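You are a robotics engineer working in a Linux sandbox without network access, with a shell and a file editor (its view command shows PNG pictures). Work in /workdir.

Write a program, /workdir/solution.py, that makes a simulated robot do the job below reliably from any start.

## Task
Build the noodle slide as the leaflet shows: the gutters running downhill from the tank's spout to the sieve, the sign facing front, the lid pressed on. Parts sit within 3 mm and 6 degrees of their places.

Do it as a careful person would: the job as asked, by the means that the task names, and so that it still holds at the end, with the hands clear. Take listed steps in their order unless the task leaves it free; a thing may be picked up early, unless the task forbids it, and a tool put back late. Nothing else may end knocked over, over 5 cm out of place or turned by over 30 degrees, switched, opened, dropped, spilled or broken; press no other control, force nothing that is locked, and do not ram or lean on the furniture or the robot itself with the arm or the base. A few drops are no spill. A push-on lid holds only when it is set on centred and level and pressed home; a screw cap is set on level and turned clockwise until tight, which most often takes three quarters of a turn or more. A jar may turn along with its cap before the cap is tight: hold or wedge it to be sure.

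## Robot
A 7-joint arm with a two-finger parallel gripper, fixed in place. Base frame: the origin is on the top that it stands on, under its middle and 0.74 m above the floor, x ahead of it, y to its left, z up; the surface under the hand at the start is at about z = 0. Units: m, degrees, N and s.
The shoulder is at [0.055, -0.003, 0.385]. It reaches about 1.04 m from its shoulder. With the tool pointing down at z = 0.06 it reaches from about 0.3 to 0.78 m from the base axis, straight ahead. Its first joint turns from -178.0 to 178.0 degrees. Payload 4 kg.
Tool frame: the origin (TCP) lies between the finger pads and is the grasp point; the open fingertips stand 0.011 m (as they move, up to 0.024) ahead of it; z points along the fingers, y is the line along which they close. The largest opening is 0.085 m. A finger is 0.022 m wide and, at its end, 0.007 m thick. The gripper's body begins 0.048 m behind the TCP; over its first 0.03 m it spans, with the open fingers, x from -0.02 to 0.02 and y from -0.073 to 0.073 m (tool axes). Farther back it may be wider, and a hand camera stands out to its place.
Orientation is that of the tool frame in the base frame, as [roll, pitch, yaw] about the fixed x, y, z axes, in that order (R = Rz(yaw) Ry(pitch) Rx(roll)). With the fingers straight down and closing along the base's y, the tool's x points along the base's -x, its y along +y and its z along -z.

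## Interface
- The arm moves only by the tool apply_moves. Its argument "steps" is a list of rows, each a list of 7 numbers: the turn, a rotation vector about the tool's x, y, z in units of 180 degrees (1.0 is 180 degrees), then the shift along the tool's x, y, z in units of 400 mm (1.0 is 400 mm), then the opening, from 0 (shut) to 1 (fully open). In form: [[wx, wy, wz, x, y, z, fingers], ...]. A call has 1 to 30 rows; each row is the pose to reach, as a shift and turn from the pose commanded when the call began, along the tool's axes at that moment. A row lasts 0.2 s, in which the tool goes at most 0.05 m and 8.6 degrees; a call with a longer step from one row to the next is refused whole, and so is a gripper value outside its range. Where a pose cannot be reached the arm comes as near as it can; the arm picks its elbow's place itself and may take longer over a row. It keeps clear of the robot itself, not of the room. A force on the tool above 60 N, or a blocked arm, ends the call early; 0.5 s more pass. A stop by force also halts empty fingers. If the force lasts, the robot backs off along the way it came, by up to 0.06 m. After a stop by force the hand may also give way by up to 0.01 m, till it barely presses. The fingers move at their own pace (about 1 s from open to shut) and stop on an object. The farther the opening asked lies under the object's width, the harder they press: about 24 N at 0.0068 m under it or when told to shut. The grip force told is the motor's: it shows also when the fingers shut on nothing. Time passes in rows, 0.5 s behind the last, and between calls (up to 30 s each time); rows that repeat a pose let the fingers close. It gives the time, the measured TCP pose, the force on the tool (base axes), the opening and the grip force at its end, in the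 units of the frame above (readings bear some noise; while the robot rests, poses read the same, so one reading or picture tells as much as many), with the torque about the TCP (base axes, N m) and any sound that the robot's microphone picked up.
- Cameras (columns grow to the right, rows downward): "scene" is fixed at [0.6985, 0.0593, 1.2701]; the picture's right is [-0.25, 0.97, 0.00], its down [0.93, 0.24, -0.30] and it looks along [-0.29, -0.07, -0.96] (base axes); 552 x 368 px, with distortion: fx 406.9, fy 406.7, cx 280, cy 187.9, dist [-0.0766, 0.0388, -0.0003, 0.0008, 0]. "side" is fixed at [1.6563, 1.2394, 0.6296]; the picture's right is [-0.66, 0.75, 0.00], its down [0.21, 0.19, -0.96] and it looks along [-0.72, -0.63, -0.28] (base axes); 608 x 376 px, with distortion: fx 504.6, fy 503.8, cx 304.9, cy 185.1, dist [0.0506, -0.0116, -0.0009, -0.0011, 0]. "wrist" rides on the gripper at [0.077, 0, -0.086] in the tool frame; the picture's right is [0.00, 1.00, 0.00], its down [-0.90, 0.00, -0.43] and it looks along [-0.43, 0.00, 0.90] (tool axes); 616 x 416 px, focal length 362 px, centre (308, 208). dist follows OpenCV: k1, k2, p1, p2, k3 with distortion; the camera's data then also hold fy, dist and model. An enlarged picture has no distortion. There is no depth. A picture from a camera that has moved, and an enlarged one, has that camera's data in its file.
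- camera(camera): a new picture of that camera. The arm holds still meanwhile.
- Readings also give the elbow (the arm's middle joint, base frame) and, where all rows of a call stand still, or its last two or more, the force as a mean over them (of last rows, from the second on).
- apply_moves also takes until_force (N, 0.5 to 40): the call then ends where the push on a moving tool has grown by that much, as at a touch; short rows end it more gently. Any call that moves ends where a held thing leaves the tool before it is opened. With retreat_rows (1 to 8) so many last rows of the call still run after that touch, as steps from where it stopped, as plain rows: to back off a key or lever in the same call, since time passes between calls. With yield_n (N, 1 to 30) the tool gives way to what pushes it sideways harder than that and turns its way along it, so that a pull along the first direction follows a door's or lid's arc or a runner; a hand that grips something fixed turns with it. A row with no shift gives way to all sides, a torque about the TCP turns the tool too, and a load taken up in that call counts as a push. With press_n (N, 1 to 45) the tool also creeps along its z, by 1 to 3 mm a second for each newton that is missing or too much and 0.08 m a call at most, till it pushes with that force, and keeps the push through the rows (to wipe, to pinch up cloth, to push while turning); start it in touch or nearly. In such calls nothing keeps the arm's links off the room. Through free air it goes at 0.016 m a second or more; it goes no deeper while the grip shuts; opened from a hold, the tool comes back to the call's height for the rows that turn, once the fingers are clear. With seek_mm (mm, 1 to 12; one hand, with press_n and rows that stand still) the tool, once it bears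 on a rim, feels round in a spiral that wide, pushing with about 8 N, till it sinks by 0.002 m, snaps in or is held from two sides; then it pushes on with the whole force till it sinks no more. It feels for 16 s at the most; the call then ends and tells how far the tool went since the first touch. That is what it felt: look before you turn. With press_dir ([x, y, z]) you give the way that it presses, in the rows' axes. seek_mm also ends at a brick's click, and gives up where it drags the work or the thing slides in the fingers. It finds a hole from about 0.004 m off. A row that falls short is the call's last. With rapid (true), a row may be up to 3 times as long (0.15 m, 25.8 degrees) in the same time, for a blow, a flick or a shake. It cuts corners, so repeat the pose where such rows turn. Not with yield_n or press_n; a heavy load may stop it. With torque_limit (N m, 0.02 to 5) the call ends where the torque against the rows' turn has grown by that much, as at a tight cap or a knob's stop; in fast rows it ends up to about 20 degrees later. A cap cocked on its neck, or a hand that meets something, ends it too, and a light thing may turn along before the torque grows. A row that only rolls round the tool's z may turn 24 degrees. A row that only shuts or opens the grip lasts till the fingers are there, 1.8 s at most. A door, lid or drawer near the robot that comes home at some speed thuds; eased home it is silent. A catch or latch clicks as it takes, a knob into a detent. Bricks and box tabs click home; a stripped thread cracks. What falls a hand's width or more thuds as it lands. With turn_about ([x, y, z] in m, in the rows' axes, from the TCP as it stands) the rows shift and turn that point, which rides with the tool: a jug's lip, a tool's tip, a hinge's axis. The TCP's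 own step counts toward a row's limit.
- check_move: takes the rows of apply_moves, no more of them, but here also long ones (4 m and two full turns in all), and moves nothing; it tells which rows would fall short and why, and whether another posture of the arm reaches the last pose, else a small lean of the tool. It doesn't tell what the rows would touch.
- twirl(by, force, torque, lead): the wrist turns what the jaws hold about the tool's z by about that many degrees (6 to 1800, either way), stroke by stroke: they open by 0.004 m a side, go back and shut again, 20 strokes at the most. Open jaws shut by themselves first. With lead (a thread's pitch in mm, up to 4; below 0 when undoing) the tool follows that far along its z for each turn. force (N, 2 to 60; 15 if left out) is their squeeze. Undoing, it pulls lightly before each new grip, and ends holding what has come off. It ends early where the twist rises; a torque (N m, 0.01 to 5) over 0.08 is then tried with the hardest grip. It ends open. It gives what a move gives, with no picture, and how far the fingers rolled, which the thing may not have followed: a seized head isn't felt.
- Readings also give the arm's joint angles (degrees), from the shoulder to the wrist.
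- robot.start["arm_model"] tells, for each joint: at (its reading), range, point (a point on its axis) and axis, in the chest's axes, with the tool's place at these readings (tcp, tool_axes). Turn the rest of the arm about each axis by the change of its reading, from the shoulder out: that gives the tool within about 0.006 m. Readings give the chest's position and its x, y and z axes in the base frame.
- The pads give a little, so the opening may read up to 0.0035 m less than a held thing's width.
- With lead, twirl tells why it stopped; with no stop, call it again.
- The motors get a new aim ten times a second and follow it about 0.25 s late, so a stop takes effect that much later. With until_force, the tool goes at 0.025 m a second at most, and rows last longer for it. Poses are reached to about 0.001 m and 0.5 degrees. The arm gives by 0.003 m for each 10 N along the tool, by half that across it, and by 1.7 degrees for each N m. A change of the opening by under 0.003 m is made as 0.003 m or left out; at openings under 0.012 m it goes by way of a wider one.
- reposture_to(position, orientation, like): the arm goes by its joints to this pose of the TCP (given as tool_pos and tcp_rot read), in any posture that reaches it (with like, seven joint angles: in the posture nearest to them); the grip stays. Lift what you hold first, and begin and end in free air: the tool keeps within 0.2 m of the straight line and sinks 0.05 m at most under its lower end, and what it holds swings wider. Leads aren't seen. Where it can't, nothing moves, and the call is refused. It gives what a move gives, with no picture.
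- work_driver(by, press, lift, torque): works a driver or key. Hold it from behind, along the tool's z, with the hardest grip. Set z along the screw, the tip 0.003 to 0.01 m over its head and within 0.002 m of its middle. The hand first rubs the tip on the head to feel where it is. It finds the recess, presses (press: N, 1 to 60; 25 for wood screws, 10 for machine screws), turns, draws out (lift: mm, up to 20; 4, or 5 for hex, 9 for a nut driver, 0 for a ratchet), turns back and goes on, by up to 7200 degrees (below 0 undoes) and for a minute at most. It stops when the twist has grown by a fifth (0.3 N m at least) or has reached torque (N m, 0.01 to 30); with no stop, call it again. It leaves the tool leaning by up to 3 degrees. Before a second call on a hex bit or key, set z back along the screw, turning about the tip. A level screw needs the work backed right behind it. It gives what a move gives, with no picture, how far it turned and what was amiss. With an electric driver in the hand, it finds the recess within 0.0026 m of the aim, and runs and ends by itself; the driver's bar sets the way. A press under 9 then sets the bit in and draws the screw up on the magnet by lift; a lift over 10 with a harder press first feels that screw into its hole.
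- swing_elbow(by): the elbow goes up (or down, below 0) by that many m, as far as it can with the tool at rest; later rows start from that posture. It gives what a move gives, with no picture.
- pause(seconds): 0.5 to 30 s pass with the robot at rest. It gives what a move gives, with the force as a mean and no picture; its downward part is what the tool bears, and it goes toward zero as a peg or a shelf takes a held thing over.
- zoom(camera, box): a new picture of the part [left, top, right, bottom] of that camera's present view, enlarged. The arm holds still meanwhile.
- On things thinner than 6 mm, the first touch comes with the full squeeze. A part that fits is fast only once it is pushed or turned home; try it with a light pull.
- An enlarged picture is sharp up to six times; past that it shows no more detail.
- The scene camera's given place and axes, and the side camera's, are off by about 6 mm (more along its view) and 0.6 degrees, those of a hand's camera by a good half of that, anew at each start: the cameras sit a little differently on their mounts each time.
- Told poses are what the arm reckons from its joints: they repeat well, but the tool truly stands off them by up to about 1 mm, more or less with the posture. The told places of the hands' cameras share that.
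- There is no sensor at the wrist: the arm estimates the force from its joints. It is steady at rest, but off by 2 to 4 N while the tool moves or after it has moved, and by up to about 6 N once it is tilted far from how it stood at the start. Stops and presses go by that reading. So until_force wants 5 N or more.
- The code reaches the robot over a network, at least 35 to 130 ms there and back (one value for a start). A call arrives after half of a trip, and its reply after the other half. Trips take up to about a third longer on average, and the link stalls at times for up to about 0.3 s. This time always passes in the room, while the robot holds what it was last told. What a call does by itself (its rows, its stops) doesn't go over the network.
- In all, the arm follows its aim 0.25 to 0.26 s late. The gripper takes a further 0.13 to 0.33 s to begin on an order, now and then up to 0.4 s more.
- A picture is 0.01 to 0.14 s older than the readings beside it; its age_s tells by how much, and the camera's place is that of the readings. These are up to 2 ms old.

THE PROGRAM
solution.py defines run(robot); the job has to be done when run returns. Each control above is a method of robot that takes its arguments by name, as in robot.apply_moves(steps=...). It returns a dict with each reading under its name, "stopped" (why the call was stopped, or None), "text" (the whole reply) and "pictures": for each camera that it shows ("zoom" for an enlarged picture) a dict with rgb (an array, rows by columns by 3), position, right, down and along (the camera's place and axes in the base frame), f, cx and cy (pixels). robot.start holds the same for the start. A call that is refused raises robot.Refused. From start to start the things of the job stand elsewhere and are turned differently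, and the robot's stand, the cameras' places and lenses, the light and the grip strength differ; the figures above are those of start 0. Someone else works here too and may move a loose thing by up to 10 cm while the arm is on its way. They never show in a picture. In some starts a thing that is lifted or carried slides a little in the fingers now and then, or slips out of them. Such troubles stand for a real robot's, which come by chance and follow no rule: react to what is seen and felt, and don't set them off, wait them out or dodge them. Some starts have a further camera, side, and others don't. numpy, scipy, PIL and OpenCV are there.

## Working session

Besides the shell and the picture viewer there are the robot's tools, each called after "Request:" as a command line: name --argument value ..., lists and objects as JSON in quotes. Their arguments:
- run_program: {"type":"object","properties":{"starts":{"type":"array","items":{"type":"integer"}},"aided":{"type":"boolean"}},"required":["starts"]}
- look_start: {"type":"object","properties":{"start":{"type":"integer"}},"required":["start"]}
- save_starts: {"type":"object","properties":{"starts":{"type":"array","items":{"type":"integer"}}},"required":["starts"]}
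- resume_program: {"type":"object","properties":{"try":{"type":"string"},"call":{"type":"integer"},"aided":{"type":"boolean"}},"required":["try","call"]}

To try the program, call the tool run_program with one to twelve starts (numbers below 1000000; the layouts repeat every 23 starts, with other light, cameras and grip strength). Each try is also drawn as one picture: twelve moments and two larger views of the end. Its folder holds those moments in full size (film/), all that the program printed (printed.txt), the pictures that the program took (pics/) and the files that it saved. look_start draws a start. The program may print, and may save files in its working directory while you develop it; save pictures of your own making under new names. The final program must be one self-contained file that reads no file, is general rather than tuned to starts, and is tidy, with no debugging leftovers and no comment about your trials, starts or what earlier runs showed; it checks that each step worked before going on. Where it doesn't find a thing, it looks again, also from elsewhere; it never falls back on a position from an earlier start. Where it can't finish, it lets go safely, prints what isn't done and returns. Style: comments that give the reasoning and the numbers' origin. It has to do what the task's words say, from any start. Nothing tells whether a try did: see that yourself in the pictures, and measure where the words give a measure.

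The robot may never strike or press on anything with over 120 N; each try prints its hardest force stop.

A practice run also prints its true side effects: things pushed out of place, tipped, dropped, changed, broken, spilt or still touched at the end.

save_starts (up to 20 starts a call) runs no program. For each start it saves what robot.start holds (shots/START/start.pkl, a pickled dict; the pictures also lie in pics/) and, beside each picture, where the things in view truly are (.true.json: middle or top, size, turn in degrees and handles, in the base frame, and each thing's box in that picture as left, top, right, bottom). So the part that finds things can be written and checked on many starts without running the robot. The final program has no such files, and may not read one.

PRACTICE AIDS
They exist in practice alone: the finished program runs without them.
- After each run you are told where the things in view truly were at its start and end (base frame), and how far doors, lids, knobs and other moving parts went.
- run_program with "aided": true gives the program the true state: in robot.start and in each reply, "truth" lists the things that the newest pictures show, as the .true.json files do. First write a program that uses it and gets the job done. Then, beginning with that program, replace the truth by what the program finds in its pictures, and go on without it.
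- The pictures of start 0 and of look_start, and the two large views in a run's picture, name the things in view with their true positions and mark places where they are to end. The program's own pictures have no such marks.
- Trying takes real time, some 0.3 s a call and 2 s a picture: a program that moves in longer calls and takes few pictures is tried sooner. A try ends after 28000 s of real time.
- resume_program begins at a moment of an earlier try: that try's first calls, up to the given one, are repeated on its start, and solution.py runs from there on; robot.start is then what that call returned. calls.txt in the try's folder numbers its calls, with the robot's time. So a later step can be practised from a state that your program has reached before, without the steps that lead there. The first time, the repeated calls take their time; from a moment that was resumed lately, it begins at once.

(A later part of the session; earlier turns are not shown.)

```bash
cd /workdir && cat src/e_colours.py src/f_sight.py src/g_search.py
```

```text
# -------------------------------------------------------------------- colours

# Each colour is a mixture of Gaussians, fitted to labelled pictures. A row holds the share in
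# per cent, then the means and the spreads of warmth, greenness and brightness (see `tones`),
# in hundredths and relative to the table top.
COLOURS = {
    TABLE: [(58, 0, 0, 0, 4, 1, 18), (35, 0, 0, -25, 5, 1, 25), (6, 7, 2, -67, 5, 2, 32),
            (1, 26, 4, -85, 12, 3, 74)],
    WOOD: [(48, 70, 9, 34, 5, 1, 13), (28, 77, 10, 21, 4, 1, 17), (12, 68, 8, -39, 10, 2, 45),
           (7, 92, 12, -48, 14, 2, 35), (6, 58, 8, 43, 6, 3, 12)],
    CREAM: [(34, 66, 14, 16, 5, 2, 20), (23, 77, 17, -21, 6, 2, 41), (22, 57, 11, 35, 6, 2, 17),
            (12, 90, 22, -77, 8, 4, 40), (8, 49, 9, -40, 14, 3, 40)],
    GREEN: [(36, 88, 46, -10, 8, 4, 24), (33, 77, 37, -33, 12, 6, 42), (19, 57, 27, -27, 9, 5, 25),
            (8, 101, 52, -88, 12, 12, 41), (4, 41, 20, -55, 13, 5, 43)],
    NODE: [(54, 86, 37, -58, 7, 3, 33), (46, 76, 32, -64, 7, 3, 34)],
    BROWN: [(46, 66, -3, -67, 16, 3, 32), (29, 90, 3, -71, 11, 4, 26), (17, 115, 9, -112, 16, 5, 38),
            (9, 79, -1, -139, 18, 5, 27)],
    WHITE: [(60, 28, 2, -23, 6, 1, 41), (19, 23, 1, 44, 4, 1, 21), (9, 11, 0, -25, 8, 1, 33),
            (6, 48, 4, 15, 8, 2, 27), (6, 51, 4, -68, 14, 3, 55)],
    BLUE: [(38, -53, -10, -73, 17, 3, 32), (24, 10, -10, -44, 13, 3, 27), (20, 43, -1, -28, 14, 4, 40),
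           (18, -26, -5, -64, 12, 2, 28)],
    WEAVE: [(52, 97, 14, -17, 7, 2, 26), (25, 87, 9, -36, 8, 3, 37), (23, 115, 17, -69, 11, 4, 35)],
    HOLE: [(37, 99, 13, -82, 8, 2, 32), (35, 81, 9, -52, 9, 2, 33), (27, 126, 20, -122, 15, 5, 36)],
    PAPER: [(65, 36, 2, 30, 4, 1, 19), (35, 63, 8, -18, 28, 6, 29)],
    PRINT: [(59, 22, 0, 26, 11, 3, 27), (41, -35, -9, -52, 32, 4, 36)],
}
TONE_LOW, TONE_STEP, TONE_BINS = np.array([-1.6, -0.5, -2.6]), np.array([0.035, 0.02, 0.12]), (110, 70, 32)


def tones(rgb):
    """In logarithms, exposure and colour cast only add a constant to these three."""
    red, green, blue = np.moveaxis(np.log(rgb.astype(np.float32) + 4), -1, 0)
    return np.stack([red - blue, green - (red + blue) / 2, green], -1)


@functools.cache
def evidence_table():
    """For each bin of tones, the logarithm of each colour's probability."""
    centres = TONE_LOW + (np.indices(TONE_BINS).reshape(3, -1).T + 0.5) * TONE_STEP
    density = np.zeros((len(centres), UNKNOWN + 1), np.float32)
    for colour, rows in COLOURS.items():
        for share, *numbers in np.array(rows) / 100:
            mean, spread = numbers[:3], numbers[3:]
            density[:, colour] += share / np.prod(spread) * np.exp(-0.5 * (((centres - mean) / spread) ** 2).sum(1))
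    density[-1, [WOOD, CREAM, WHITE, PAPER, PRINT]] = 300, 200, 100, 100, 100  # the bin for glare
    density[:, UNKNOWN] = 1.0  # tones that fit nothing speak for no colour
    table = np.log(density / density.sum(1, keepdims=True) + 0.004)
    table[:, UNKNOWN] = -1.5
    return table


# ---------------------------------------------------------------------- sight

class View:
    """A picture of the hand camera, with the hand as it stood in it.

    `mount` is the camera's error on its mount; all views share the one array.
    """

    def __init__(self, picture, hand, mount):
        axes = np.stack([picture[name] for name in ("right", "down", "along")], 1)
        self.told = pose(picture["position"], Rotation.from_matrix(axes).as_matrix())
        self.mount, self.hand = mount, hand
        self.focal, self.centre = picture["f"], np.array([picture["cx"], picture["cy"]])
        self.size = np.array(picture["rgb"].shape[1::-1])
        smooth = cv2.GaussianBlur(picture["rgb"].astype(np.float32), (0, 0), 0.7)
        self.image, self.tones, self.bins = np.sqrt(smooth) * 16, tones(smooth), None
        self.glaring = smooth.max(2) > 250

    @property
    def camera(self):
        return self.told @ self.mount

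    def balance(self, table_tone):
        index = ((self.tones - table_tone - TONE_LOW) / TONE_STEP).astype(int)
        self.bins = np.ravel_multi_index(np.moveaxis(index, -1, 0), TONE_BINS, mode="clip")
        self.bins[self.glaring] = -1
        return self

    def evidence(self, pixels, colours):
        column, row = np.moveaxis(np.clip(pixels, 0, self.size - 1).astype(int), -1, 0)
        return evidence_table()[self.bins[row, column], colours]

    def project(self, points):
        local = apply(inverse(self.camera), points)
        return local[..., :2] / np.maximum(local[..., 2:], 0.005) * self.focal + self.centre

    def shows(self, pixels, margin=3):
        return ((pixels > margin) & (pixels < self.size - margin)).all(-1)

    def grid(self, step):
        return np.stack(np.meshgrid(*(np.arange(step / 2, size, step) for size in self.size)), -1)

    def render(self, things, pixels):
        """Depth, colour and index of the thing that each pixel should show."""
        rays = np.c_[(pixels.reshape(-1, 2) - self.centre) / self.focal, np.ones(pixels.size // 2)]
        found = cast([*things, self.hand], self.camera, rays)
        return [values.reshape(pixels.shape[:-1]) for values in found]


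def cast(things, camera, rays):
    depth, colour, owner = np.full(len(rays), np.inf), np.full(len(rays), UNKNOWN), np.full(len(rays), -1)
    for index, thing in enumerate(things):
        shape, frame = thing.shape, inverse(camera) @ thing.pose
        vertices = apply(frame, shape.vertices)
        near = np.arange(len(rays))
        if vertices[:, 2].min() > 0.005:
            flat = vertices[:, :2] / vertices[:, 2:]
            near = near[((rays[:, :2] > flat.min(0)) & (rays[:, :2] < flat.max(0))).all(1)]
        if not len(near):
            continue
        quads, normals = vertices[shape.faces], shape.normals @ frame[:3, :3].T
        offsets = (normals * quads[:, 0]).sum(1)
        front = np.nonzero(offsets < 0)[0]
        # A ray passes through a face if it lies on the inner side of all four of its edges.
        fences = np.cross(quads[front], np.roll(quads[front], -1, 1)).astype(np.float32)
        inside = np.ones((len(near), len(front)), bool)
        for fence in fences.transpose(1, 2, 0):
            inside &= rays[near].astype(np.float32) @ fence <= 0
        ray, face = np.nonzero(inside)
        ray, face = near[ray], front[face]
        distance = offsets[face] / np.minimum((rays[ray] * normals[face]).sum(1), -1e-9)
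        np.minimum.at(depth, ray, distance)
        first = distance == depth[ray]
        colour[ray[first]], owner[ray[first]] = shape.colours[face[first]], index
    return depth, colour, owner


def outline(view, thing, scene, spacing):
    """Points on the thing's visible edges, their pixels, and the directions across the edges there."""
    shape, eye = thing.shape, view.camera[:3, 3]
    vertices = apply(thing.pose, shape.vertices)
    facing = (shape.normals @ thing.pose[:3, :3].T * (vertices[shape.faces[:, 0]] - eye)).sum(1) < 0
    left, right = facing[shape.edges[:, 2]], facing[shape.edges[:, 3]]
    starts, ends = vertices[shape.edges[(left != right) | (left & shape.marked), :2].T]
    sights = (starts + ends) / 2 - eye
    lengths = np.linalg.norm(np.cross(ends - starts, sights), axis=1) / (sights ** 2).sum(1) * view.focal
    passed = np.r_[0, np.cumsum(lengths)]
    marks = np.arange(spacing / 2, passed[-1], spacing)
    edge = np.searchsorted(passed, marks) - 1
    along = (ends - starts)[edge]
    points = starts[edge] + along * ((marks - passed[edge]) / lengths[edge])[:, None]
    pixels, depth = view.project(points), apply(inverse(view.camera), points)[:, 2]
    keep = view.shows(pixels) & (depth > 0.02)
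    keep[keep] = view.render(scene, pixels[keep])[0] > depth[keep] - 0.7 * MM
    tangent = unit(view.project(points + unit(along) * 0.1 * MM) - pixels)
    return points[keep], pixels[keep], (tangent[:, ::-1] * [1, -1])[keep]


def match_edges(view, thing, scene, reach):
    """Looks for the thing's edges up to `reach` (m) from where they should be.

    Returns the edge points, how their pixels move across the edge for a move of the point,
    how far off the edge was found (pixels), the weight of that find and the search width.
    """
    pixel_size = max(np.linalg.norm(thing.middle - view.camera[:3, 3]), 0.1) / view.focal
    spacing = np.clip(thing.shape.radius / pixel_size / 25, 2.5, 7)
    points, pixels, across = outline(view, thing, scene, spacing)
    width = int(np.clip(reach / pixel_size, 2, 30)) + 1
    steps, sides = np.arange(-width, width + 1), np.array([-5, -3, -1.5, 1.5, 3, 5])
    _, colours, owners = view.render(scene, pixels[:, None] + across[:, None] * sides[:, None])
    keep = (owners != len(scene)).all(1)  # the hand's model is too rough to trust its outline
    points, pixels, across, colours = points[keep], pixels[keep], across[keep], colours[keep]
    if not len(points):
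        return None

    def across_edge(offsets):
        return pixels[:, None] + across[:, None] * offsets[:, None]

    line_ = (across_edge(np.arange(-width - 1, width + 2)) - 0.5).astype(np.float32)
    tangent = (across[:, None, ::-1] * [1, -1]).astype(np.float32)
    profile = sum(cv2.remap(view.image, line_ + tangent * off, None, cv2.INTER_LINEAR,
                            borderMode=cv2.BORDER_REPLICATE) for off in (-1.5, 0, 1.5)) / 3
    slope = np.linalg.norm(profile[:, 2:] - profile[:, :-2], axis=2) / 2
    likeness = np.mean([view.evidence(across_edge(steps + side), colours[:, [k]])
                        for k, side in enumerate(sides)], 0)
    peak = (slope[:, 1:-1] >= slope[:, :-2]) & (slope[:, 1:-1] >= slope[:, 2:])
    merit = likeness + np.log(np.minimum(slope, 20) + 1) - (steps / width) ** 2
    row, best = np.arange(len(points)), np.where(peak, merit[:, 1:-1], -np.inf).argmax(1) + 1
    before, at, after = slope[row, best - 1], slope[row, best], slope[row, best + 1]
    offsets = steps[best] + np.clip(0.5 * (before - after) / np.minimum(before - 2 * at + after, -1e-6), -1, 1)
    weights = peak.any(1) * np.clip((at - 1.5) / 5, 0, 1) * np.clip((likeness[row, best] + 4) / 2, 0, 1)
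    if reach > 2 * MM:  # in a wide search, a crease within one colour is easily mistaken
        weights[(colours[:, 1:5] == colours[:, [1]]).all(1)] *= 0.3
    local = apply(inverse(view.camera), points)
    motion = np.c_[across, -(across * local[:, :2]).sum(1) / local[:, 2]] * view.focal / local[:, 2:]
    return points, motion @ view.camera[:3, :3].T, offsets, weights, np.full(len(points), width)


# How far a pose may be off: shifts along x, y, z in mm, then turns about them in degrees.
RESTING, ANYHOW, KNOWN_MOUNT = (20, 20, 0.2, 0.1, 0.1, 20), (20,) * 6, (1e-3,) * 6


def fit(things, views, scene, spread=RESTING, reaches=(8, 5, 3, 1.8, 1.2), axes=np.eye(3), mount=KNOWN_MOUNT):
    """Moves the things as one body, and the camera's mount, till the edges lie on those in the views."""
    spreads = np.r_[spread, mount] * np.tile(np.repeat([MM, np.radians(1)], 3), 2)
    total = np.zeros(12)
    for reach in reaches:
        rows, found, pivot = [], [], pose(things[0].middle, axes)
        for thing, view in itertools.product(things, views):
            match = match_edges(view, thing, scene, reach * MM)
            if match:
                points, motion, *result = match
                of_body, of_camera = motion @ axes, -motion @ view.camera[:3, :3]
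                rows.append(np.c_[of_body, np.cross(apply(inverse(pivot), points), of_body),
                                  of_camera, np.cross(apply(inverse(view.camera), points), of_camera)])
                found.append(result)
        if not rows:
            return
        rows, step = np.concatenate(rows) * spreads, np.zeros(12)
        offsets, weights, widths = np.concatenate(found, 1)
        for scale in (1.0, 0.5, 0.3, 0.2, 0.2):  # ever less trust in edges that disagree with the rest
            trust = weights / (1 + ((offsets - rows @ step) / (scale * widths)) ** 2)
            step = np.linalg.solve(rows.T * trust @ rows + np.eye(12), rows.T @ (trust * offsets) - total)
        total += step
        for thing, frame in [(thing, thing.pose) for thing in things]:
            thing.pose = pivot @ nudge((step * spreads)[:6]) @ inverse(pivot) @ frame
        views[0].mount[:] = views[0].mount @ nudge((step * spreads)[6:])


# ------------------------------------------------------------- finding things

CELL = 0.005
WORK_AREA = np.array([[-0.25, -0.85], [0.8, 0.85]])  # corners of all that the arm can reach


def table_tone(views):
    """The table top's tone: it is the bluest thing that fills much of the pictures."""
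    seen = np.concatenate([view.tones[:view.size[1] * 3 // 5:4, ::4].reshape(-1, 3) for view in views])
    warmth = np.percentile(seen[:, 0], 10)
    return np.median(seen[np.abs(seen[:, 0] - warmth) < 0.1], 0)


def from_above(view, image, area, height):
    """A coarse map of the picture, laid out on the level plane at `height`; x runs down the rows."""
    scale = image.shape[1] / view.size[0]
    lens = np.array([[view.focal, 0, view.centre[0]], [0, view.focal, view.centre[1]], [0, 0, 1]])
    lens = np.array([[scale, 0, -0.5], [0, scale, -0.5], [0, 0, 1]]) @ lens
    plane = np.array([[0, CELL, area[0, 0]], [CELL, 0, area[0, 1]], [0, 0, height], [0, 0, 1]])
    size = np.ceil((area[1] - area[0]) / CELL).astype(int)
    warp = lens @ inverse(view.camera)[:3] @ plane
    result = cv2.warpPerspective(image.astype(np.float32), warp, size[::-1].tolist(),
                                 flags=cv2.INTER_LINEAR | cv2.WARP_INVERSE_MAP)
    ahead = np.arange(size[0])[:, None] * warp[2, 1] + np.arange(size[1]) * warp[2, 0] + warp[2, 2] > 0
    return result * ahead


def find_table(views):
    """The table's corners: the bounds of the largest patch of its colour."""
    votes = sum(from_above(view, view.evidence(view.grid(2), TABLE) > -0.7, WORK_AREA, 0) for view in views)
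    patch = cv2.morphologyEx((votes > 0.5).astype(np.uint8), cv2.MORPH_OPEN, np.ones((7, 7)))
    _, _, boxes, _ = cv2.connectedComponentsWithStats(cv2.morphologyEx(patch, cv2.MORPH_CLOSE, np.ones((9, 9))))
    y, x, width, length, _ = max(boxes[1:], key=lambda box: box[4])
    return WORK_AREA[0] + np.array([[x, y], [x + length, y + width]]) * CELL


def lying_ways(shape):
    """The ways, other than upright, in which a part can lie on a level top."""
    if shape is SIGN:  # on a face, propped up by its collar, or on an edge
        return [turn("x", 92.5), turn("y", 90)]
    if shape is GUTTER:  # on a rim and its foot, or on both rims
        return [turn("x", 83), turn("x", -83), turn("x", 180) @ turn("y", -5)]
    if shape is TANK:  # with its spout up or to a side, or on its mouth
        return [turn("y", -90) @ turn("z", angle) for angle in (0, 60, -60, 115, -115)] + [turn("x", 180)]
    if shape is LID:  # on its knob and rim, or on its knob alone
        return [turn("x", 143), turn("x", 180)]
    if shape is CUP:
        return [turn("x", 90), turn("x", 180)]
    return [turn("x", 90 if shape.turns == 4 else 180)]


def resting(shape, ways, heights=(0,)):
    """The poses in which the shape, turned in these ways, reaches down to these heights (mm)."""
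    return [shift(z=height * MM - apply(way, shape.vertices)[:, 2].min()) @ way
            for way in ways for height in heights]


def surface_dots(shape, rest):
    """About 150 points that show from above, each with its colour and its weight."""
    thing, dots = Thing(shape, rest), []
    rays = np.c_[np.mgrid[-40:41, -40:41].reshape(2, -1).T / 40 * shape.radius / 3, np.ones(81 ** 2)]
    for bearing in range(45, 360, 90):
        camera = pose(thing.middle) @ turn("z", bearing) @ turn("x", 158) @ shift(z=-3)
        depth, colour, owner = cast([thing], camera, rays)
        dots.append(np.c_[apply(camera, rays[owner == 0] * depth[owner == 0, None]), colour[owner == 0]])
    dots = np.random.default_rng(0).permutation(np.concatenate(dots))[:150]
    dots = np.c_[dots, np.ones(len(dots))]
    if shape is LEAFLET:  # the wall has its colour too, so it is known by where the paper ends
        rim = [(0.012, y, 0) for y in np.linspace(-0.2, 0.2, 40)]
        rim += [(-0.55 * z, y, z) for z in np.linspace(0, 0.15, 15) for y in (-0.222, 0.222)]
        dots = np.r_[dots, [(*point, PAPER, -1) for point in rim]]
    return dots


def unexplained(shape, view, scene):
    """For every fourth pixel: the depth of what is known there (0 for the hand), that point's height,
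    and how much better each of the shape's colours fits than the colour expected."""
    pixels = view.grid(4)
    depth, expected, owner = view.render(scene, pixels)
    slope = np.dstack([(pixels - view.centre) / view.focal, np.ones(depth.shape)]) @ view.camera[2, :3]
    depth = np.where(owner == len(scene), 0, np.minimum(depth, 9))
    own = {colour: view.evidence(pixels, colour) for colour in set(shape.colours)}
    # Seen from another side, a dot may show another of the shape's colours.
    any_own, known = np.max(list(own.values()), 0) - 1.5, view.evidence(pixels, expected)
    # In the shade, the leaflet's paper passes for white.
    known = np.where(expected == PAPER, np.maximum(known, view.evidence(pixels, WHITE)), known)
    gains = np.zeros((UNKNOWN, *depth.shape), np.float32)
    for colour in own:
        gains[colour] = np.maximum(own[colour], any_own) - known
    return depth, view.camera[2, 3] + slope * depth, gains


def distinct(shape, found, count):
    """The best of these (score, pose) pairs that differ, then as many from other places,
    in case those all belong to one false find."""
    result = []
    for score, frame in sorted(found, key=lambda entry: -entry[0]):
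        rivals = ((np.linalg.norm(apply(other - frame, shape.centre)), apart(frame, other)[1])
                  for _, other in result)
        if score > 0.3 and len(result) < 2 * count and all(
                distance > 0.07 or len(result) < count and (distance > 0.02 or angle > 40)
                for distance, angle in rivals):
            result.append((score, frame))
    return result


def candidates(shape, ways, views, scene, area, count):
    """The poses in which the shape, lying in one of these ways, best explains what the scene doesn't."""
    margin = int(2.1 * shape.radius / CELL) + 1
    padded = area + np.array([[-margin], [margin]]) * CELL
    size = np.ceil((padded[1] - padded[0]) / CELL).astype(int) - 2 * margin
    pictures = [(view, *unexplained(shape, view, scene)[1:]) for view in views]

    @functools.cache
    def layer(level, colour):
        total, seen = 0, 0
        for view, front, gains in pictures:
            open_ = front < level * CELL + 0.015
            total += from_above(view, gains[colour] * open_, padded, level * CELL)
            seen += from_above(view, open_, padded, level * CELL)
        return total / (seen + 0.5)

    @functools.cache
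    def taken(level):
        cells = np.indices(size).reshape(2, -1).T * CELL + area[0]
        points, solids = np.c_[cells, np.full(len(cells), level * CELL)], Obstacles(scene)
        return np.concatenate([(solids.distances(some, 0)[0] < 0).any(0)
                               for some in np.array_split(points, size[0])]).reshape(size)

    found = []
    for way in ways:
        dots = surface_dots(shape, way)
        dots[:, :2] -= apply(way, shape.centre)[:2]
        upright = abs(way[2, 2]) > 0.999
        span = 360 if not upright else 360 / shape.turns if shape.turns else 1
        steps = int(np.ceil(span / 360 * np.linalg.norm(dots[:, :2], axis=1).max() * 2 * np.pi / 0.012))
        for yaw in np.arange(steps) * span / steps:
            score = np.where(taken(round(apply(way, shape.centre)[2] / CELL)), -np.inf, 0).astype(np.float32)
            cells = np.round(np.c_[apply(turn("z", yaw), dots[:, :3]) / CELL + [margin, margin, 0], dots[:, 3:]])
            for x, y, level, colour, weight in cells.astype(int).tolist():
                score += weight * layer(level, colour)[x:x + size[0], y:y + size[1]]
            for _ in range(3):
                x, y = np.unravel_index(score.argmax(), size)
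                place = area[0] + np.array([x, y]) * CELL
                frame = shift(*place) @ turn("z", yaw) @ shift(*-apply(way, shape.centre)[:2]) @ way
                found.append((score[x, y] / len(dots), frame))
                score[max(x - 5, 0):x + 6, max(y - 5, 0):y + 6] = -np.inf
    return distinct(shape, found, count)


@functools.cache
def aspects(shape):
    """The shape from 150 sides: the directions, 40 points that show from each with their colours,
    and the share that it fills of the square round it."""
    turns = Rotation.random(150, random_state=0).as_matrix()
    rays = np.c_[np.mgrid[-20:21, -20:21].reshape(2, -1).T / 20 * shape.radius, np.ones(41 ** 2)]
    points, colours, shares = [], [], []
    for axes in turns:
        camera = pose(shape.centre, axes) @ shift(z=-1)
        depth, colour, owner = cast([Thing(shape)], camera, rays)
        some = np.nonzero(owner == 0)[0]
        shares.append(len(some) / len(rays))
        some = some[np.linspace(0, len(some) - 1, 40).astype(int)]
        points.append(apply(camera, rays[some] * depth[some, None]) - shape.centre)
        colours.append(colour[some])
    return turns[:, :, 2], np.array(points), np.array(colours), np.array(shares) / np.mean(shares)


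def colour_scores(shape, frames, pictures):
    """How much of what is unexplained in these pictures the shape would explain in each pose."""
    directions, dots, colours, sizes = aspects(shape)
    middles, axes, total = frames[:, :3] @ [*shape.centre, 1], frames[:, :3, :3], np.zeros(len(frames))
    for view, depth, _, gains in pictures:
        near, eye = view.shows(view.project(middles), -200), view.camera[:3, 3]
        side = (((middles - eye)[near, None] @ axes[near])[:, 0] @ directions.T).argmax(1)
        points = middles[near, None] + dots[side] @ axes[near].transpose(0, 2, 1)
        pixels = view.project(points)
        column, row = np.moveaxis(np.clip(pixels, 0, view.size - 1).astype(int) // 4, -1, 0)
        open_ = view.shows(pixels) & ((points - eye) @ view.camera[:3, 2] < depth[row, column])
        total[near] += sizes[side] * (gains[colours[side], row, column] * open_).mean(1)
    return total / min(len(pictures), 3)  # a sweep shows each place some three times


def tumbled(shape, views, scene, area, count):
    """Like `candidates`, for a part in any pose: random poses before unexplained pixels climb uphill."""
    def inside(points):
        return ((points > [*area[0], 0]) & (points < [*area[1], 0.36])).all(1)

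    def scores(frames):
        return np.where(inside(frames[:, :3, 3]), colour_scores(shape, frames @ centred, pictures), -np.inf)

    pictures, spots = [(view, *unexplained(shape, view, scene)) for view in views], []
    random, centred = np.random.default_rng(0), shift(*-shape.centre)
    for view, depth, _, gains in pictures:
        row, column = np.nonzero((cv2.blur(gains.max(0), (3, 3)) > 1) & (depth > 0))
        rays = np.c_[(np.c_[column, row] * 4 + 2 - view.centre) / view.focal, np.ones(len(row))]
        spots += [apply(view.camera, rays * (depth[row, column, None] - nearer))
                  for nearer in np.arange(0.01, 0.2, 0.02)]
    spots = np.concatenate(spots)
    if not inside(spots).any():
        return []
    middles = random.choice(spots[inside(spots)], 30000) + random.normal(0, shape.radius / 5, (30000, 3))
    frames = pose(middles, Rotation.random(len(middles), random_state=0).as_matrix())
    frames = frames[np.argsort(-scores(frames))[:300]]
    for step in np.geomspace(0.35, 0.06, 14):
        changes = nudge(random.normal(0, step, (11, 6)) * [0.04, 0.04, 0.04, 1, 1, 1])
        tries = frames[:, None] @ np.r_[[np.eye(4)], changes]
        frames = tries[range(len(frames)), scores(tries.reshape(-1, 4, 4)).reshape(len(frames), -1).argmax(1)]
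    return distinct(shape, zip(scores(frames), frames @ centred), count)


def agreement(thing, views, scene):
    """The share of the thing's edges that the views bear out, and how many edge points they show."""
    matches = [match for view in views if (match := match_edges(view, thing, scene, 2 * MM))]
    if not matches:
        return 0.0, 0
    offsets, weights, widths = np.concatenate([match[2:] for match in matches], 1)
    return (weights * np.exp(-(offsets / (0.45 * widths)) ** 2)).mean(), len(offsets)
```

```bash
cd /workdir && cat src/h_arm.py src/i_bench.py
```

```text
# ------------------------------------------------------------------------ arm

class Trouble(Exception):
    """A step didn't go as planned."""


class Arm:
    def __init__(self, robot):
        self.robot, self.opening = robot, 85
        self.load = None  # the thing in the fingers, posed in the tool frame
        self.snapped = False  # whether a snap has been heard
        self.note(robot.start)
        self.aim = self.tool  # the pose last commanded, from which the rows of a call count

    def call(self, control, **arguments):
        try:
            self.note(getattr(self.robot, control)(**arguments))
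        except self.robot.Refused as refusal:
            raise Trouble(f"a move was refused: {refusal}") from refusal

    def note(self, reply):
        axes = Rotation.from_euler("xyz", reply["tcp_rot"], degrees=True).as_matrix()
        self.tool = pose(reply["tool_pos"], axes)
        self.gap, self.stopped = reply["finger_gap"] / MM, reply["stopped"]
        self.snapped |= "snap" in reply["text"]
        # Routes take it that the elbow is up and that the wrist's joints haven't wound round.
        swivel, bend, roll = reply["joint angles"][4:]
        self.elbow_aside = np.linalg.norm(reply["elbow"] - elbow_and_wrist(self.tool)[0])
        self.wound = (abs(swivel) > 110 and abs(bend) > 30 or abs(roll - polar(self.tool)[5]) > 150
                      or self.elbow_aside > 0.25)

    @property
    def hand(self):
        gap = int(np.clip(round(self.gap), 0, 85))
        return hand_shape(gap, gap)

    def rows(self, poses, **options):
        """One call through these poses."""
        steps = np.array([twist(inverse(self.aim) @ frame) for frame in poses])
        steps = np.c_[steps[:, 3:] / np.pi, steps[:, :3] / 0.4, np.full(len(steps), self.opening / 85)]
        self.call("apply_moves", steps=steps.round(6).tolist(), **options)
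        # After a stop, or at the edge of its reach, the arm's aim is where it stands. Otherwise
        # what's left is mostly friction; taking over a third of it keeps errors from adding up.
        short = self.stopped or apart(poses[-1], self.tool)[0] > 4 * MM
        self.aim = self.tool if short else between(poses[-1], self.tool, 0.3)
        if self.load and self.gap < 1:
            raise Trouble("it has slipped out of the fingers")
        if self.stopped and not options:
            raise Trouble(self.stopped)

    def follow(self, poses, pace=0.035, **options):
        """Runs along the poses at up to `pace` a row, easing in and out of each call."""
        poses = [self.aim, *poses]
        effort = np.cumsum([0] + [max(distance / pace, angle / 6.5, 1e-6)
                                  for distance, angle in map(apart, poses, poses[1:])])
        bounds = np.linspace(0, effort[-1], 2 + int(effort[-1] / 24))
        for begin, end in zip(bounds, bounds[1:]):
            speeds = np.r_[0.3, 0.7, np.ones(max(int(np.ceil(end - begin)) - 2, 0)), 0.7, 0.3]
            marks = np.interp(begin + (end - begin) * np.cumsum(speeds) / speeds.sum(), effort, range(len(poses)))
            index = np.minimum(marks.astype(int), len(poses) - 2)
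            self.rows([between(poses[at], poses[at + 1], share) for at, share in zip(index, marks - index)],
                      **options)
            if self.aim is self.tool:  # stopped, or fallen short
                return

    def go(self, target, pace=0.02):
        """Gently and straight to the target, and again if the tool ends up beside it."""
        for allowed in (0.3, 1.2, 1.2):  # mm, and a third as many degrees
            distance, angle = apart(self.tool, target)
            if distance < allowed * MM and angle < allowed / 3:
                return
            if self.feel(target, 15, pace):
                raise Trouble("the hand or its load touched something")
        if apart(self.tool, target)[0] > 3 * MM:
            raise Trouble("the arm doesn't get there")

    def feel(self, target, force, pace):
        """Straight towards the target till the tool meets `force`; tells whether it did."""
        start = self.aim
        self.follow(line(start, target), pace, until_force=force)
        if self.stopped:  # the aim then stays on the line, as far along as the tool got
            way = (target - start)[:3, 3]
            self.aim = between(start, target, (self.tool - start)[:3, 3] @ way / (way @ way))
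        return bool(self.stopped)

    def run_route(self, target, things, area, lowest=0.0):
        legs = route(self.aim, target, self.hand, self.load, Obstacles(things), area, lowest)
        if legs is None:
            raise Trouble("there is no clear way")
        for leg in legs:
            for piece in np.array_split(leg, 1 + len(leg) // 20) if len(leg) > 1 else []:
                self.follow(piece, 0.025 if self.load else 0.035)
                if apart(self.tool, piece[-1])[0] > 0.02:
                    raise Trouble("the arm doesn't get there")
                if self.elbow_aside > 0.05:  # it lags behind when the arm turns about its base
                    self.call("swing_elbow", by=0.3)

    def unwind(self, things, area):
        """Back to the usual posture by the joints. The tool may swing wide, so this is done high up."""
        bearing, distance, height, *angles = polar(self.aim)
        if height < 0.45:
            self.run_route(unpolar([bearing, distance, 0.48, *angles]), things, area)
        bearing = float(np.clip(bearing, -50, 50))
        tool = unpolar([bearing, 0.4, 0.52, 0, 0, 0])
        self.call("reposture_to", position=tool[:3, 3].tolist(), like=[bearing, 20, 0, 65, 0, 95, 0],
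                  orientation=Rotation.from_matrix(tool[:3, :3]).as_euler("xyz", degrees=True).tolist())
        self.aim = self.tool

    def travel(self, target, things, area, lowest=0.0):
        if self.wound and not self.load:
            self.unwind(things, area)
        self.run_route(target, things, area, lowest)
        self.go(target)

    def set_fingers(self, opening):
        if opening != self.opening:
            self.opening = opening
            self.rows([self.aim] * 3)


# --------------------------------------------------- what is where on the table

# Tool poses, as for unpolar, whose pictures together cover the table from right to left.
SURVEY = [(-48, 0.37, 0.51, -7, -19, -22), (-35, 0.37, 0.5, 2, -8, 15), (0, 0.2, 0.51, 0, -20, 0),
          (27, 0.36, 0.44, -4, 3, 48), (50, 0.38, 0.52, -5, -14, -20), (82, 0.38, 0.52, -3, -15, -12)]
# Large and plain things first: what they explain can't then be mistaken for a small thing.
PARTS = [POLES[6], POLES[5], POLES[4], POLES[3], *[GUTTER] * 5, TUB, SIEVE, TANK, POLES[2], POLES[1],
         SIGN, CUP, CUP, LID]
MOUNT_ERROR = (3, 3, 6, 0.4, 0.4, 0.4)  # as stated for the hand camera
NARROW, WIDE = (1.8, 1.5, 1, 1), (7, 5, 3.5, 2.5, 2, 1.5, 1)  # how far edges are sought, in mm
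# A model in its right place has 0.65 to 0.9 of its edges borne out, in a wrong place up to 0.3.
GOOD, SURE, FAIR, LIKELY, UNLIKELY = 0.65, 0.55, 0.45, 0.35, 0.2


def lookalikes(thing):
    """Its pose, and those turned about its axis or slid along it that are easily confused with it."""
    shape = thing.shape
    angles = range(0, 360, 20) if shape is TANK else {1: (0, 180), 4: (0, 30, 60)}.get(shape.turns, [0])
    slides = []
    if shape is GUTTER:
        slides = [at_mm(x=along) for along in range(-66, 67, 12)]
    elif shape.turns > 1 and lean(thing.pose) > 45:
        slides = [at_mm(z=along) for along in (-40, -26, -13, 13, 26, 40)]
    return [thing.pose @ change for change in [turn("z", angle) for angle in angles] + slides]


def merit(thing, views, scene):
    """How well a pose fits: by its edges, the more of them the surer, by the colours that it explains,
    and by not reaching into the table, which would hide the misfit."""
    gain, behind = 0, [other for other in scene if other is not thing]
    for view in views:
        corners = view.project(apply(thing.pose, thing.shape.vertices))
        low, high = np.clip([corners.min(0), corners.max(0)], 0, view.size)
        pixels = low + (high - low) * (np.mgrid[:30, :30].reshape(2, -1).T + 0.5) / 30
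        (depth, colour, _), (rest, expected, _) = (view.render(some, pixels) for some in ([thing], behind))
        # A part fills about 1.3 times the square of its radius.
        size = 1.3 * (thing.shape.radius * view.focal / np.linalg.norm(thing.middle - view.camera[:3, 3])) ** 2
        gains = view.evidence(pixels, colour) - view.evidence(pixels, expected)
        gain += (gains * (depth < rest)).mean() * np.prod(high - low) / size
    share, count = agreement(thing, views, scene)
    sunk = max(-apply(thing.pose, thing.shape.vertices)[:, 2].min() / MM - 5, 0)
    return (share - 0.3) * np.sqrt(count / 400) + 0.1 * gain / min(len(views), 3) - 0.02 * sunk


class Bench:
    """The things on the table, and the ways of looking for them."""

    def __init__(self, robot):
        self.robot, self.arm, self.mount = robot, Arm(robot), np.eye(4)
        self.camera_in_tool = inverse(self.arm.tool) @ View(robot.start["pictures"]["wrist"], None, None).told
        self.things, self.tone, self.area, self.sweeps = [Thing(STAND)], np.zeros(3), WORK_AREA, 0
        self.table = self.leaflet = self.rack = None
        self.board, self.board_home = Thing(BOARD), None  # the board's pose as measured from many sides

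    def without(self, *these):
        return [thing for thing in self.things if not any(map(thing.moves_with, these))]

    def forget(self, *these):
        self.things = self.without(*these)

    def parts(self, shape=None):
        return [thing for thing in self.things if thing.shape in ([shape] if shape else PARTS)]

    def loose(self, shape=None):
        return [thing for thing in self.parts(shape) if not thing.carrier]

    def missing(self):
        return [shape for at, shape in enumerate(PARTS) if PARTS[:at].count(shape) >= len(self.parts(shape))]

    def look(self):
        view = View(self.robot.camera(camera="wrist")["pictures"]["wrist"], None, self.mount)
        # The told place of the camera has an offset of its own; the tool's reading hasn't.
        view.told = self.arm.tool @ self.camera_in_tool
        view.hand = Thing(self.arm.hand, self.arm.tool)
        return view.balance(self.tone)

    def sweep(self):
        """Pictures of the whole table from high up, from the nearer end on, and each time from elsewhere."""
        arm, views = self.arm, []
        aside = np.array([8, 0, 0, 0, 0, 25]) * (0, 1, -1, 0.5, -0.5)[self.sweeps % 5]
        self.sweeps += 1
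        for numbers in SURVEY[::1 if arm.tool[1, 3] < 0 else -1]:
            tool = unpolar(numbers + aside)
            if Obstacles(self.things).gaps(tool, arm.hand).min() < 0.025:
                tool = unpolar(numbers)
            arm.travel(tool, self.things, self.area, lowest=0.44)
            arm.set_fingers(85)  # open, they hide least
            views.append(self.look())
        return views

    def close_views(self, thing, spins=(-60, 60)):
        """Close pictures of a thing, past what may hide it, with the hand spun about so; fewer where it has no room."""
        distance = max(0.2, 1.8 * thing.shape.radius * (thing is not self.board))
        tools = np.array([pose(thing.middle) @ turn("z", heading) @ turn("x", 180) @ turn("y", pitch)
                          @ shift(*-apply(self.camera_in_tool, (distance + more) * UP))
                          for more in (0, 0.07, 0.14, 0.21) for heading in range(0, 360, 15)
                          for pitch in (0, -15, 15, -30, 30)])
        obstacles, others, views = Obstacles(self.things), Obstacles(self.without(thing)), []
        tools = [tool for tool in tools[np.isfinite(strain(tools))]
                 if obstacles.gaps(tool, self.arm.hand).min() > 0.025]
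        balls = thing.shape.balls
        points = apply(thing.pose, balls[::len(balls) // 4 + 1, :3]) if thing.shape in PARTS else []
        costs = [strain(tool) + 8 * np.linalg.norm(tool[:3, 3] - thing.middle)
                 + 2 * sum(hidden(point, tool, others) for point in points) for tool in tools]
        for spin in spins if tools else []:
            tool = tools[np.argmin(costs + np.abs(polar(np.array(tools))[:, 5] - spin) / 30)]
            self.arm.travel(tool, self.things, self.area)
            views.append(self.look())
        return views

    def refine(self, thing, views, spread, guesses=(), doubt=None, axes=np.eye(3)):
        """Fits a known thing anew and tells how well it fits.

        It is sought close to its pose, then more widely round each guess, with the spread `doubt`.
        """
        fit([thing], views, self.things, spread, NARROW, axes)
        if guesses:
            options = [(merit(thing, views, self.things) + 0.03, thing.pose)]  # a guess must do clearly better
            for thing.pose in guesses:
                fit([thing], views, self.things, doubt or spread, WIDE, axes)
                options.append((merit(thing, views, self.things), thing.pose))
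            best = max(options, key=lambda option: option[0])
            thing.pose = best[1]
            if best is not options[0]:
                fit([thing], views, self.things, doubt or spread, WIDE[2:], axes)
        return agreement(thing, views, self.things)[0]

    def search(self, shape, views, scene, guesses=(), anyhow=False, reaches=(6, 4, 2.5), near=None):
        """The thing of this shape that the views show best: as it is laid out or, if asked, lying anyhow."""
        ways, guesses = [np.eye(4), *lying_ways(shape)], [(1, guess) for guess in guesses]
        count = 5 if shape in PARTS else 15  # the parts beside the rack or the leaflet blur their outline
        where = views, scene, self.area if near is None else near[:2] + [[-0.03], [0.03]], count
        laid_out = candidates(shape, resting(shape, ways if shape is SIGN else ways[:1]), *where)
        finds = [(*find, False) for find in laid_out + guesses]
        if anyhow:
            lying = candidates(shape, resting(shape, ways, (0, BOARD_TOP)), *where)
            finds += [(*find, True) for find in lying + tumbled(shape, *where) + guesses]
        spots = [RACK_SIGN_HOLE] if shape is SIGN else RACK_HOLES if shape.turns == 4 else []
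        racks = lookalikes(self.rack) if self.rack else []
        holes = [rack @ at_mm(*spot, RACK_TOP - TENON) for rack in racks for spot in spots]
        options, known = [], Obstacles(scene)
        for score, frame, fallen in finds:
            thing = Thing(shape, frame, fallen)
            fit([thing], views, scene + [thing], *((ANYHOW, (12, 9, 6, 4, 3, 2)) if fallen else (RESTING, reaches)))
            for hole in holes:
                if apart(hole, thing.pose)[0] < 0.017 and lean(thing.pose) < 5:
                    thing.pose = nearest_alike(shape, hole, thing.pose)
                    fit([thing], views, scene + [thing], RESTING, reaches)
            if shape not in PARTS or known.overlap(thing) < 0.3:  # else its edges are another thing's
                # Free to tilt, a model fits anything a little better.
                options.append((merit(thing, views, scene + [thing]) + 0.1 * score * (shape is LEAFLET)
                                - 0.05 * fallen, thing))
        return max(options, key=lambda option: option[0], default=(0, None))[1]

    def find(self, shape, views, guesses=(), anyhow=False, **options):
        """Adds the thing of this shape if the views show one. A fallen one gets a closer look anyway."""
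        thing = self.search(shape, views, self.things, guesses, anyhow, **options)
        least = UNLIKELY if anyhow else LIKELY if shape in PARTS else 0
        if thing and agreement(thing, views, self.things + [thing])[0] > least:
            self.things.append(thing)
            self.check_length(thing, views)
            return thing
        return None

    def check_length(self, thing, views):
        """Poles differ in nothing else: the next longer or shorter one takes a pole's place if it fits better."""
        scene = self.without(thing)
        rivals = [self.search(shape, views, scene, [thing.pose], thing.fallen, near=thing.middle)
                  for shape in POLES.values() if thing.shape.turns == 4
                  and 0 < abs(shape.height - thing.shape.height) < 0.05 and self.parts(shape) == self.loose(shape)]
        best = max([thing, *filter(None, rivals)], key=lambda option: merit(option, views, scene + [option]))
        if best is not thing:
            self.forget(*self.parts(best.shape))
            thing.shape, thing.pose, thing.fallen = best.shape, best.pose, best.fallen

    def find_room(self, views):
        self.tone = table_tone(views)
        self.area = find_table([view.balance(self.tone) for view in views])
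        (back, right), (front, left) = self.area / MM
        top = at_mm((front + back) / 2, (left + right) / 2)
        self.table = Thing(Shape("table").block((front - back) / 2, (left - right) / 2, -30, 0, TABLE, top).finish())
        wall = Thing(Shape("wall").block(100, 2000, -700, 2000, UNKNOWN).finish(), at_mm(back - 115))
        self.things += [self.table, wall]  # the table stands against the wall

    def find_board(self, views):
        options, mount, scene = [], self.mount.copy(), self.without(self.board)
        for _, frame in candidates(BOARD, [np.eye(4)], views, scene, self.area, 3):
            board, self.mount[:] = Thing(BOARD, frame), mount
            fit([board], views, scene + [board], reaches=(12, 8, 5, 3), mount=MOUNT_ERROR)
            options.append((agreement(board, views, scene + [board])[0], board.pose, self.mount.copy()))
        share, frame, self.mount[:] = max(options, key=lambda option: option[0], default=(0, None, mount))
        if share < LIKELY:
            self.mount[:] = mount
            raise Trouble("the board isn't to be seen")
        self.board.pose, self.board_home = frame, None
        if self.board not in self.things:
            self.things.append(self.board)

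    def measure_board(self, views):
        """Close pictures with the hand turned three ways tell the camera mount's shift from its tilt."""
        views = views + self.close_views(self.board, (0, -100, 100))
        fit([self.board], views, self.things, reaches=(6, 4, 2.5, 1.5, 1, 1), mount=MOUNT_ERROR)
        self.board_home = self.board.pose
        for thing in self.loose() + [self.rack] * bool(self.rack):
            fit([thing], views, self.things, ANYHOW if thing.fallen else RESTING, (4, 2.5, 1.5))

    def refit(self, thing, views):
        """Fits a loose part that may have been knocked aside or propped up; tells how well it fits."""
        before, spread = thing.pose, ANYHOW if thing.fallen else RESTING
        quality = self.refine(thing, views, spread)
        if quality < GOOD:
            quality = self.refine(thing, views, spread, lookalikes(thing), ANYHOW)
            thing.fallen |= lean(inverse(before) @ thing.pose) > 4
        return quality

    def confirm(self, thing, views):
        """Checks a new find from close by. If those pictures don't bear it out, they join a new search."""
        for spins, least in (((-60, 60), SURE), ((0, 120), FAIR), ((-120, 30), LIKELY)):
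            close = self.close_views(thing, spins)
            views, thing.close_up = views + close, True
            self.refine(thing, views, ANYHOW if thing.fallen else RESTING, lookalikes(thing))
            self.check_length(thing, views)
            for other in self.loose():
                if other is not thing and Obstacles([other]).part_gaps(thing.shape, thing.pose)[0] < 0.02:
                    self.refit(other, views)
            share, count = agreement(thing, close, self.things)
            if share > least and count > 100:
                return
            self.forget(thing)
            thing = least > LIKELY and self.find(thing.shape, views, [thing.pose], anyhow=True)
            if not thing:
                return

    def survey(self, views, guesses):
        """Finds whatever has moved or isn't known; `guesses` are things as they may well be."""
        first = not self.table
        if first:
            self.find_room(views)
        if self.board not in self.things or agreement(self.board, views, self.things)[0] < LIKELY:
            self.find_board(views)
        shown = [thing for thing in self.loose() if agreement(thing, views, self.things)[1] > 50]
        gone = [thing for thing in shown if self.refit(thing, views) < FAIR]
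        self.forget(*gone)
        self.leaflet = self.leaflet or self.find(LEAFLET, views, reaches=(15, 10, 6, 3))
        self.rack = self.rack or self.find(RACK, views)
        found = [self.find(shape, views, [guess.pose for guess in gone + guesses if guess.shape is shape], not first)
                 for shape in self.missing() if shape in self.missing()]
        if self.board_home is None:
            if self.rack:  # which way round it stands shows once its poles are known
                self.refine(self.rack, views, RESTING, lookalikes(self.rack))
            self.measure_board(views)
        for thing in found:
            if thing in self.things and not first:
                self.confirm(thing, views)
```

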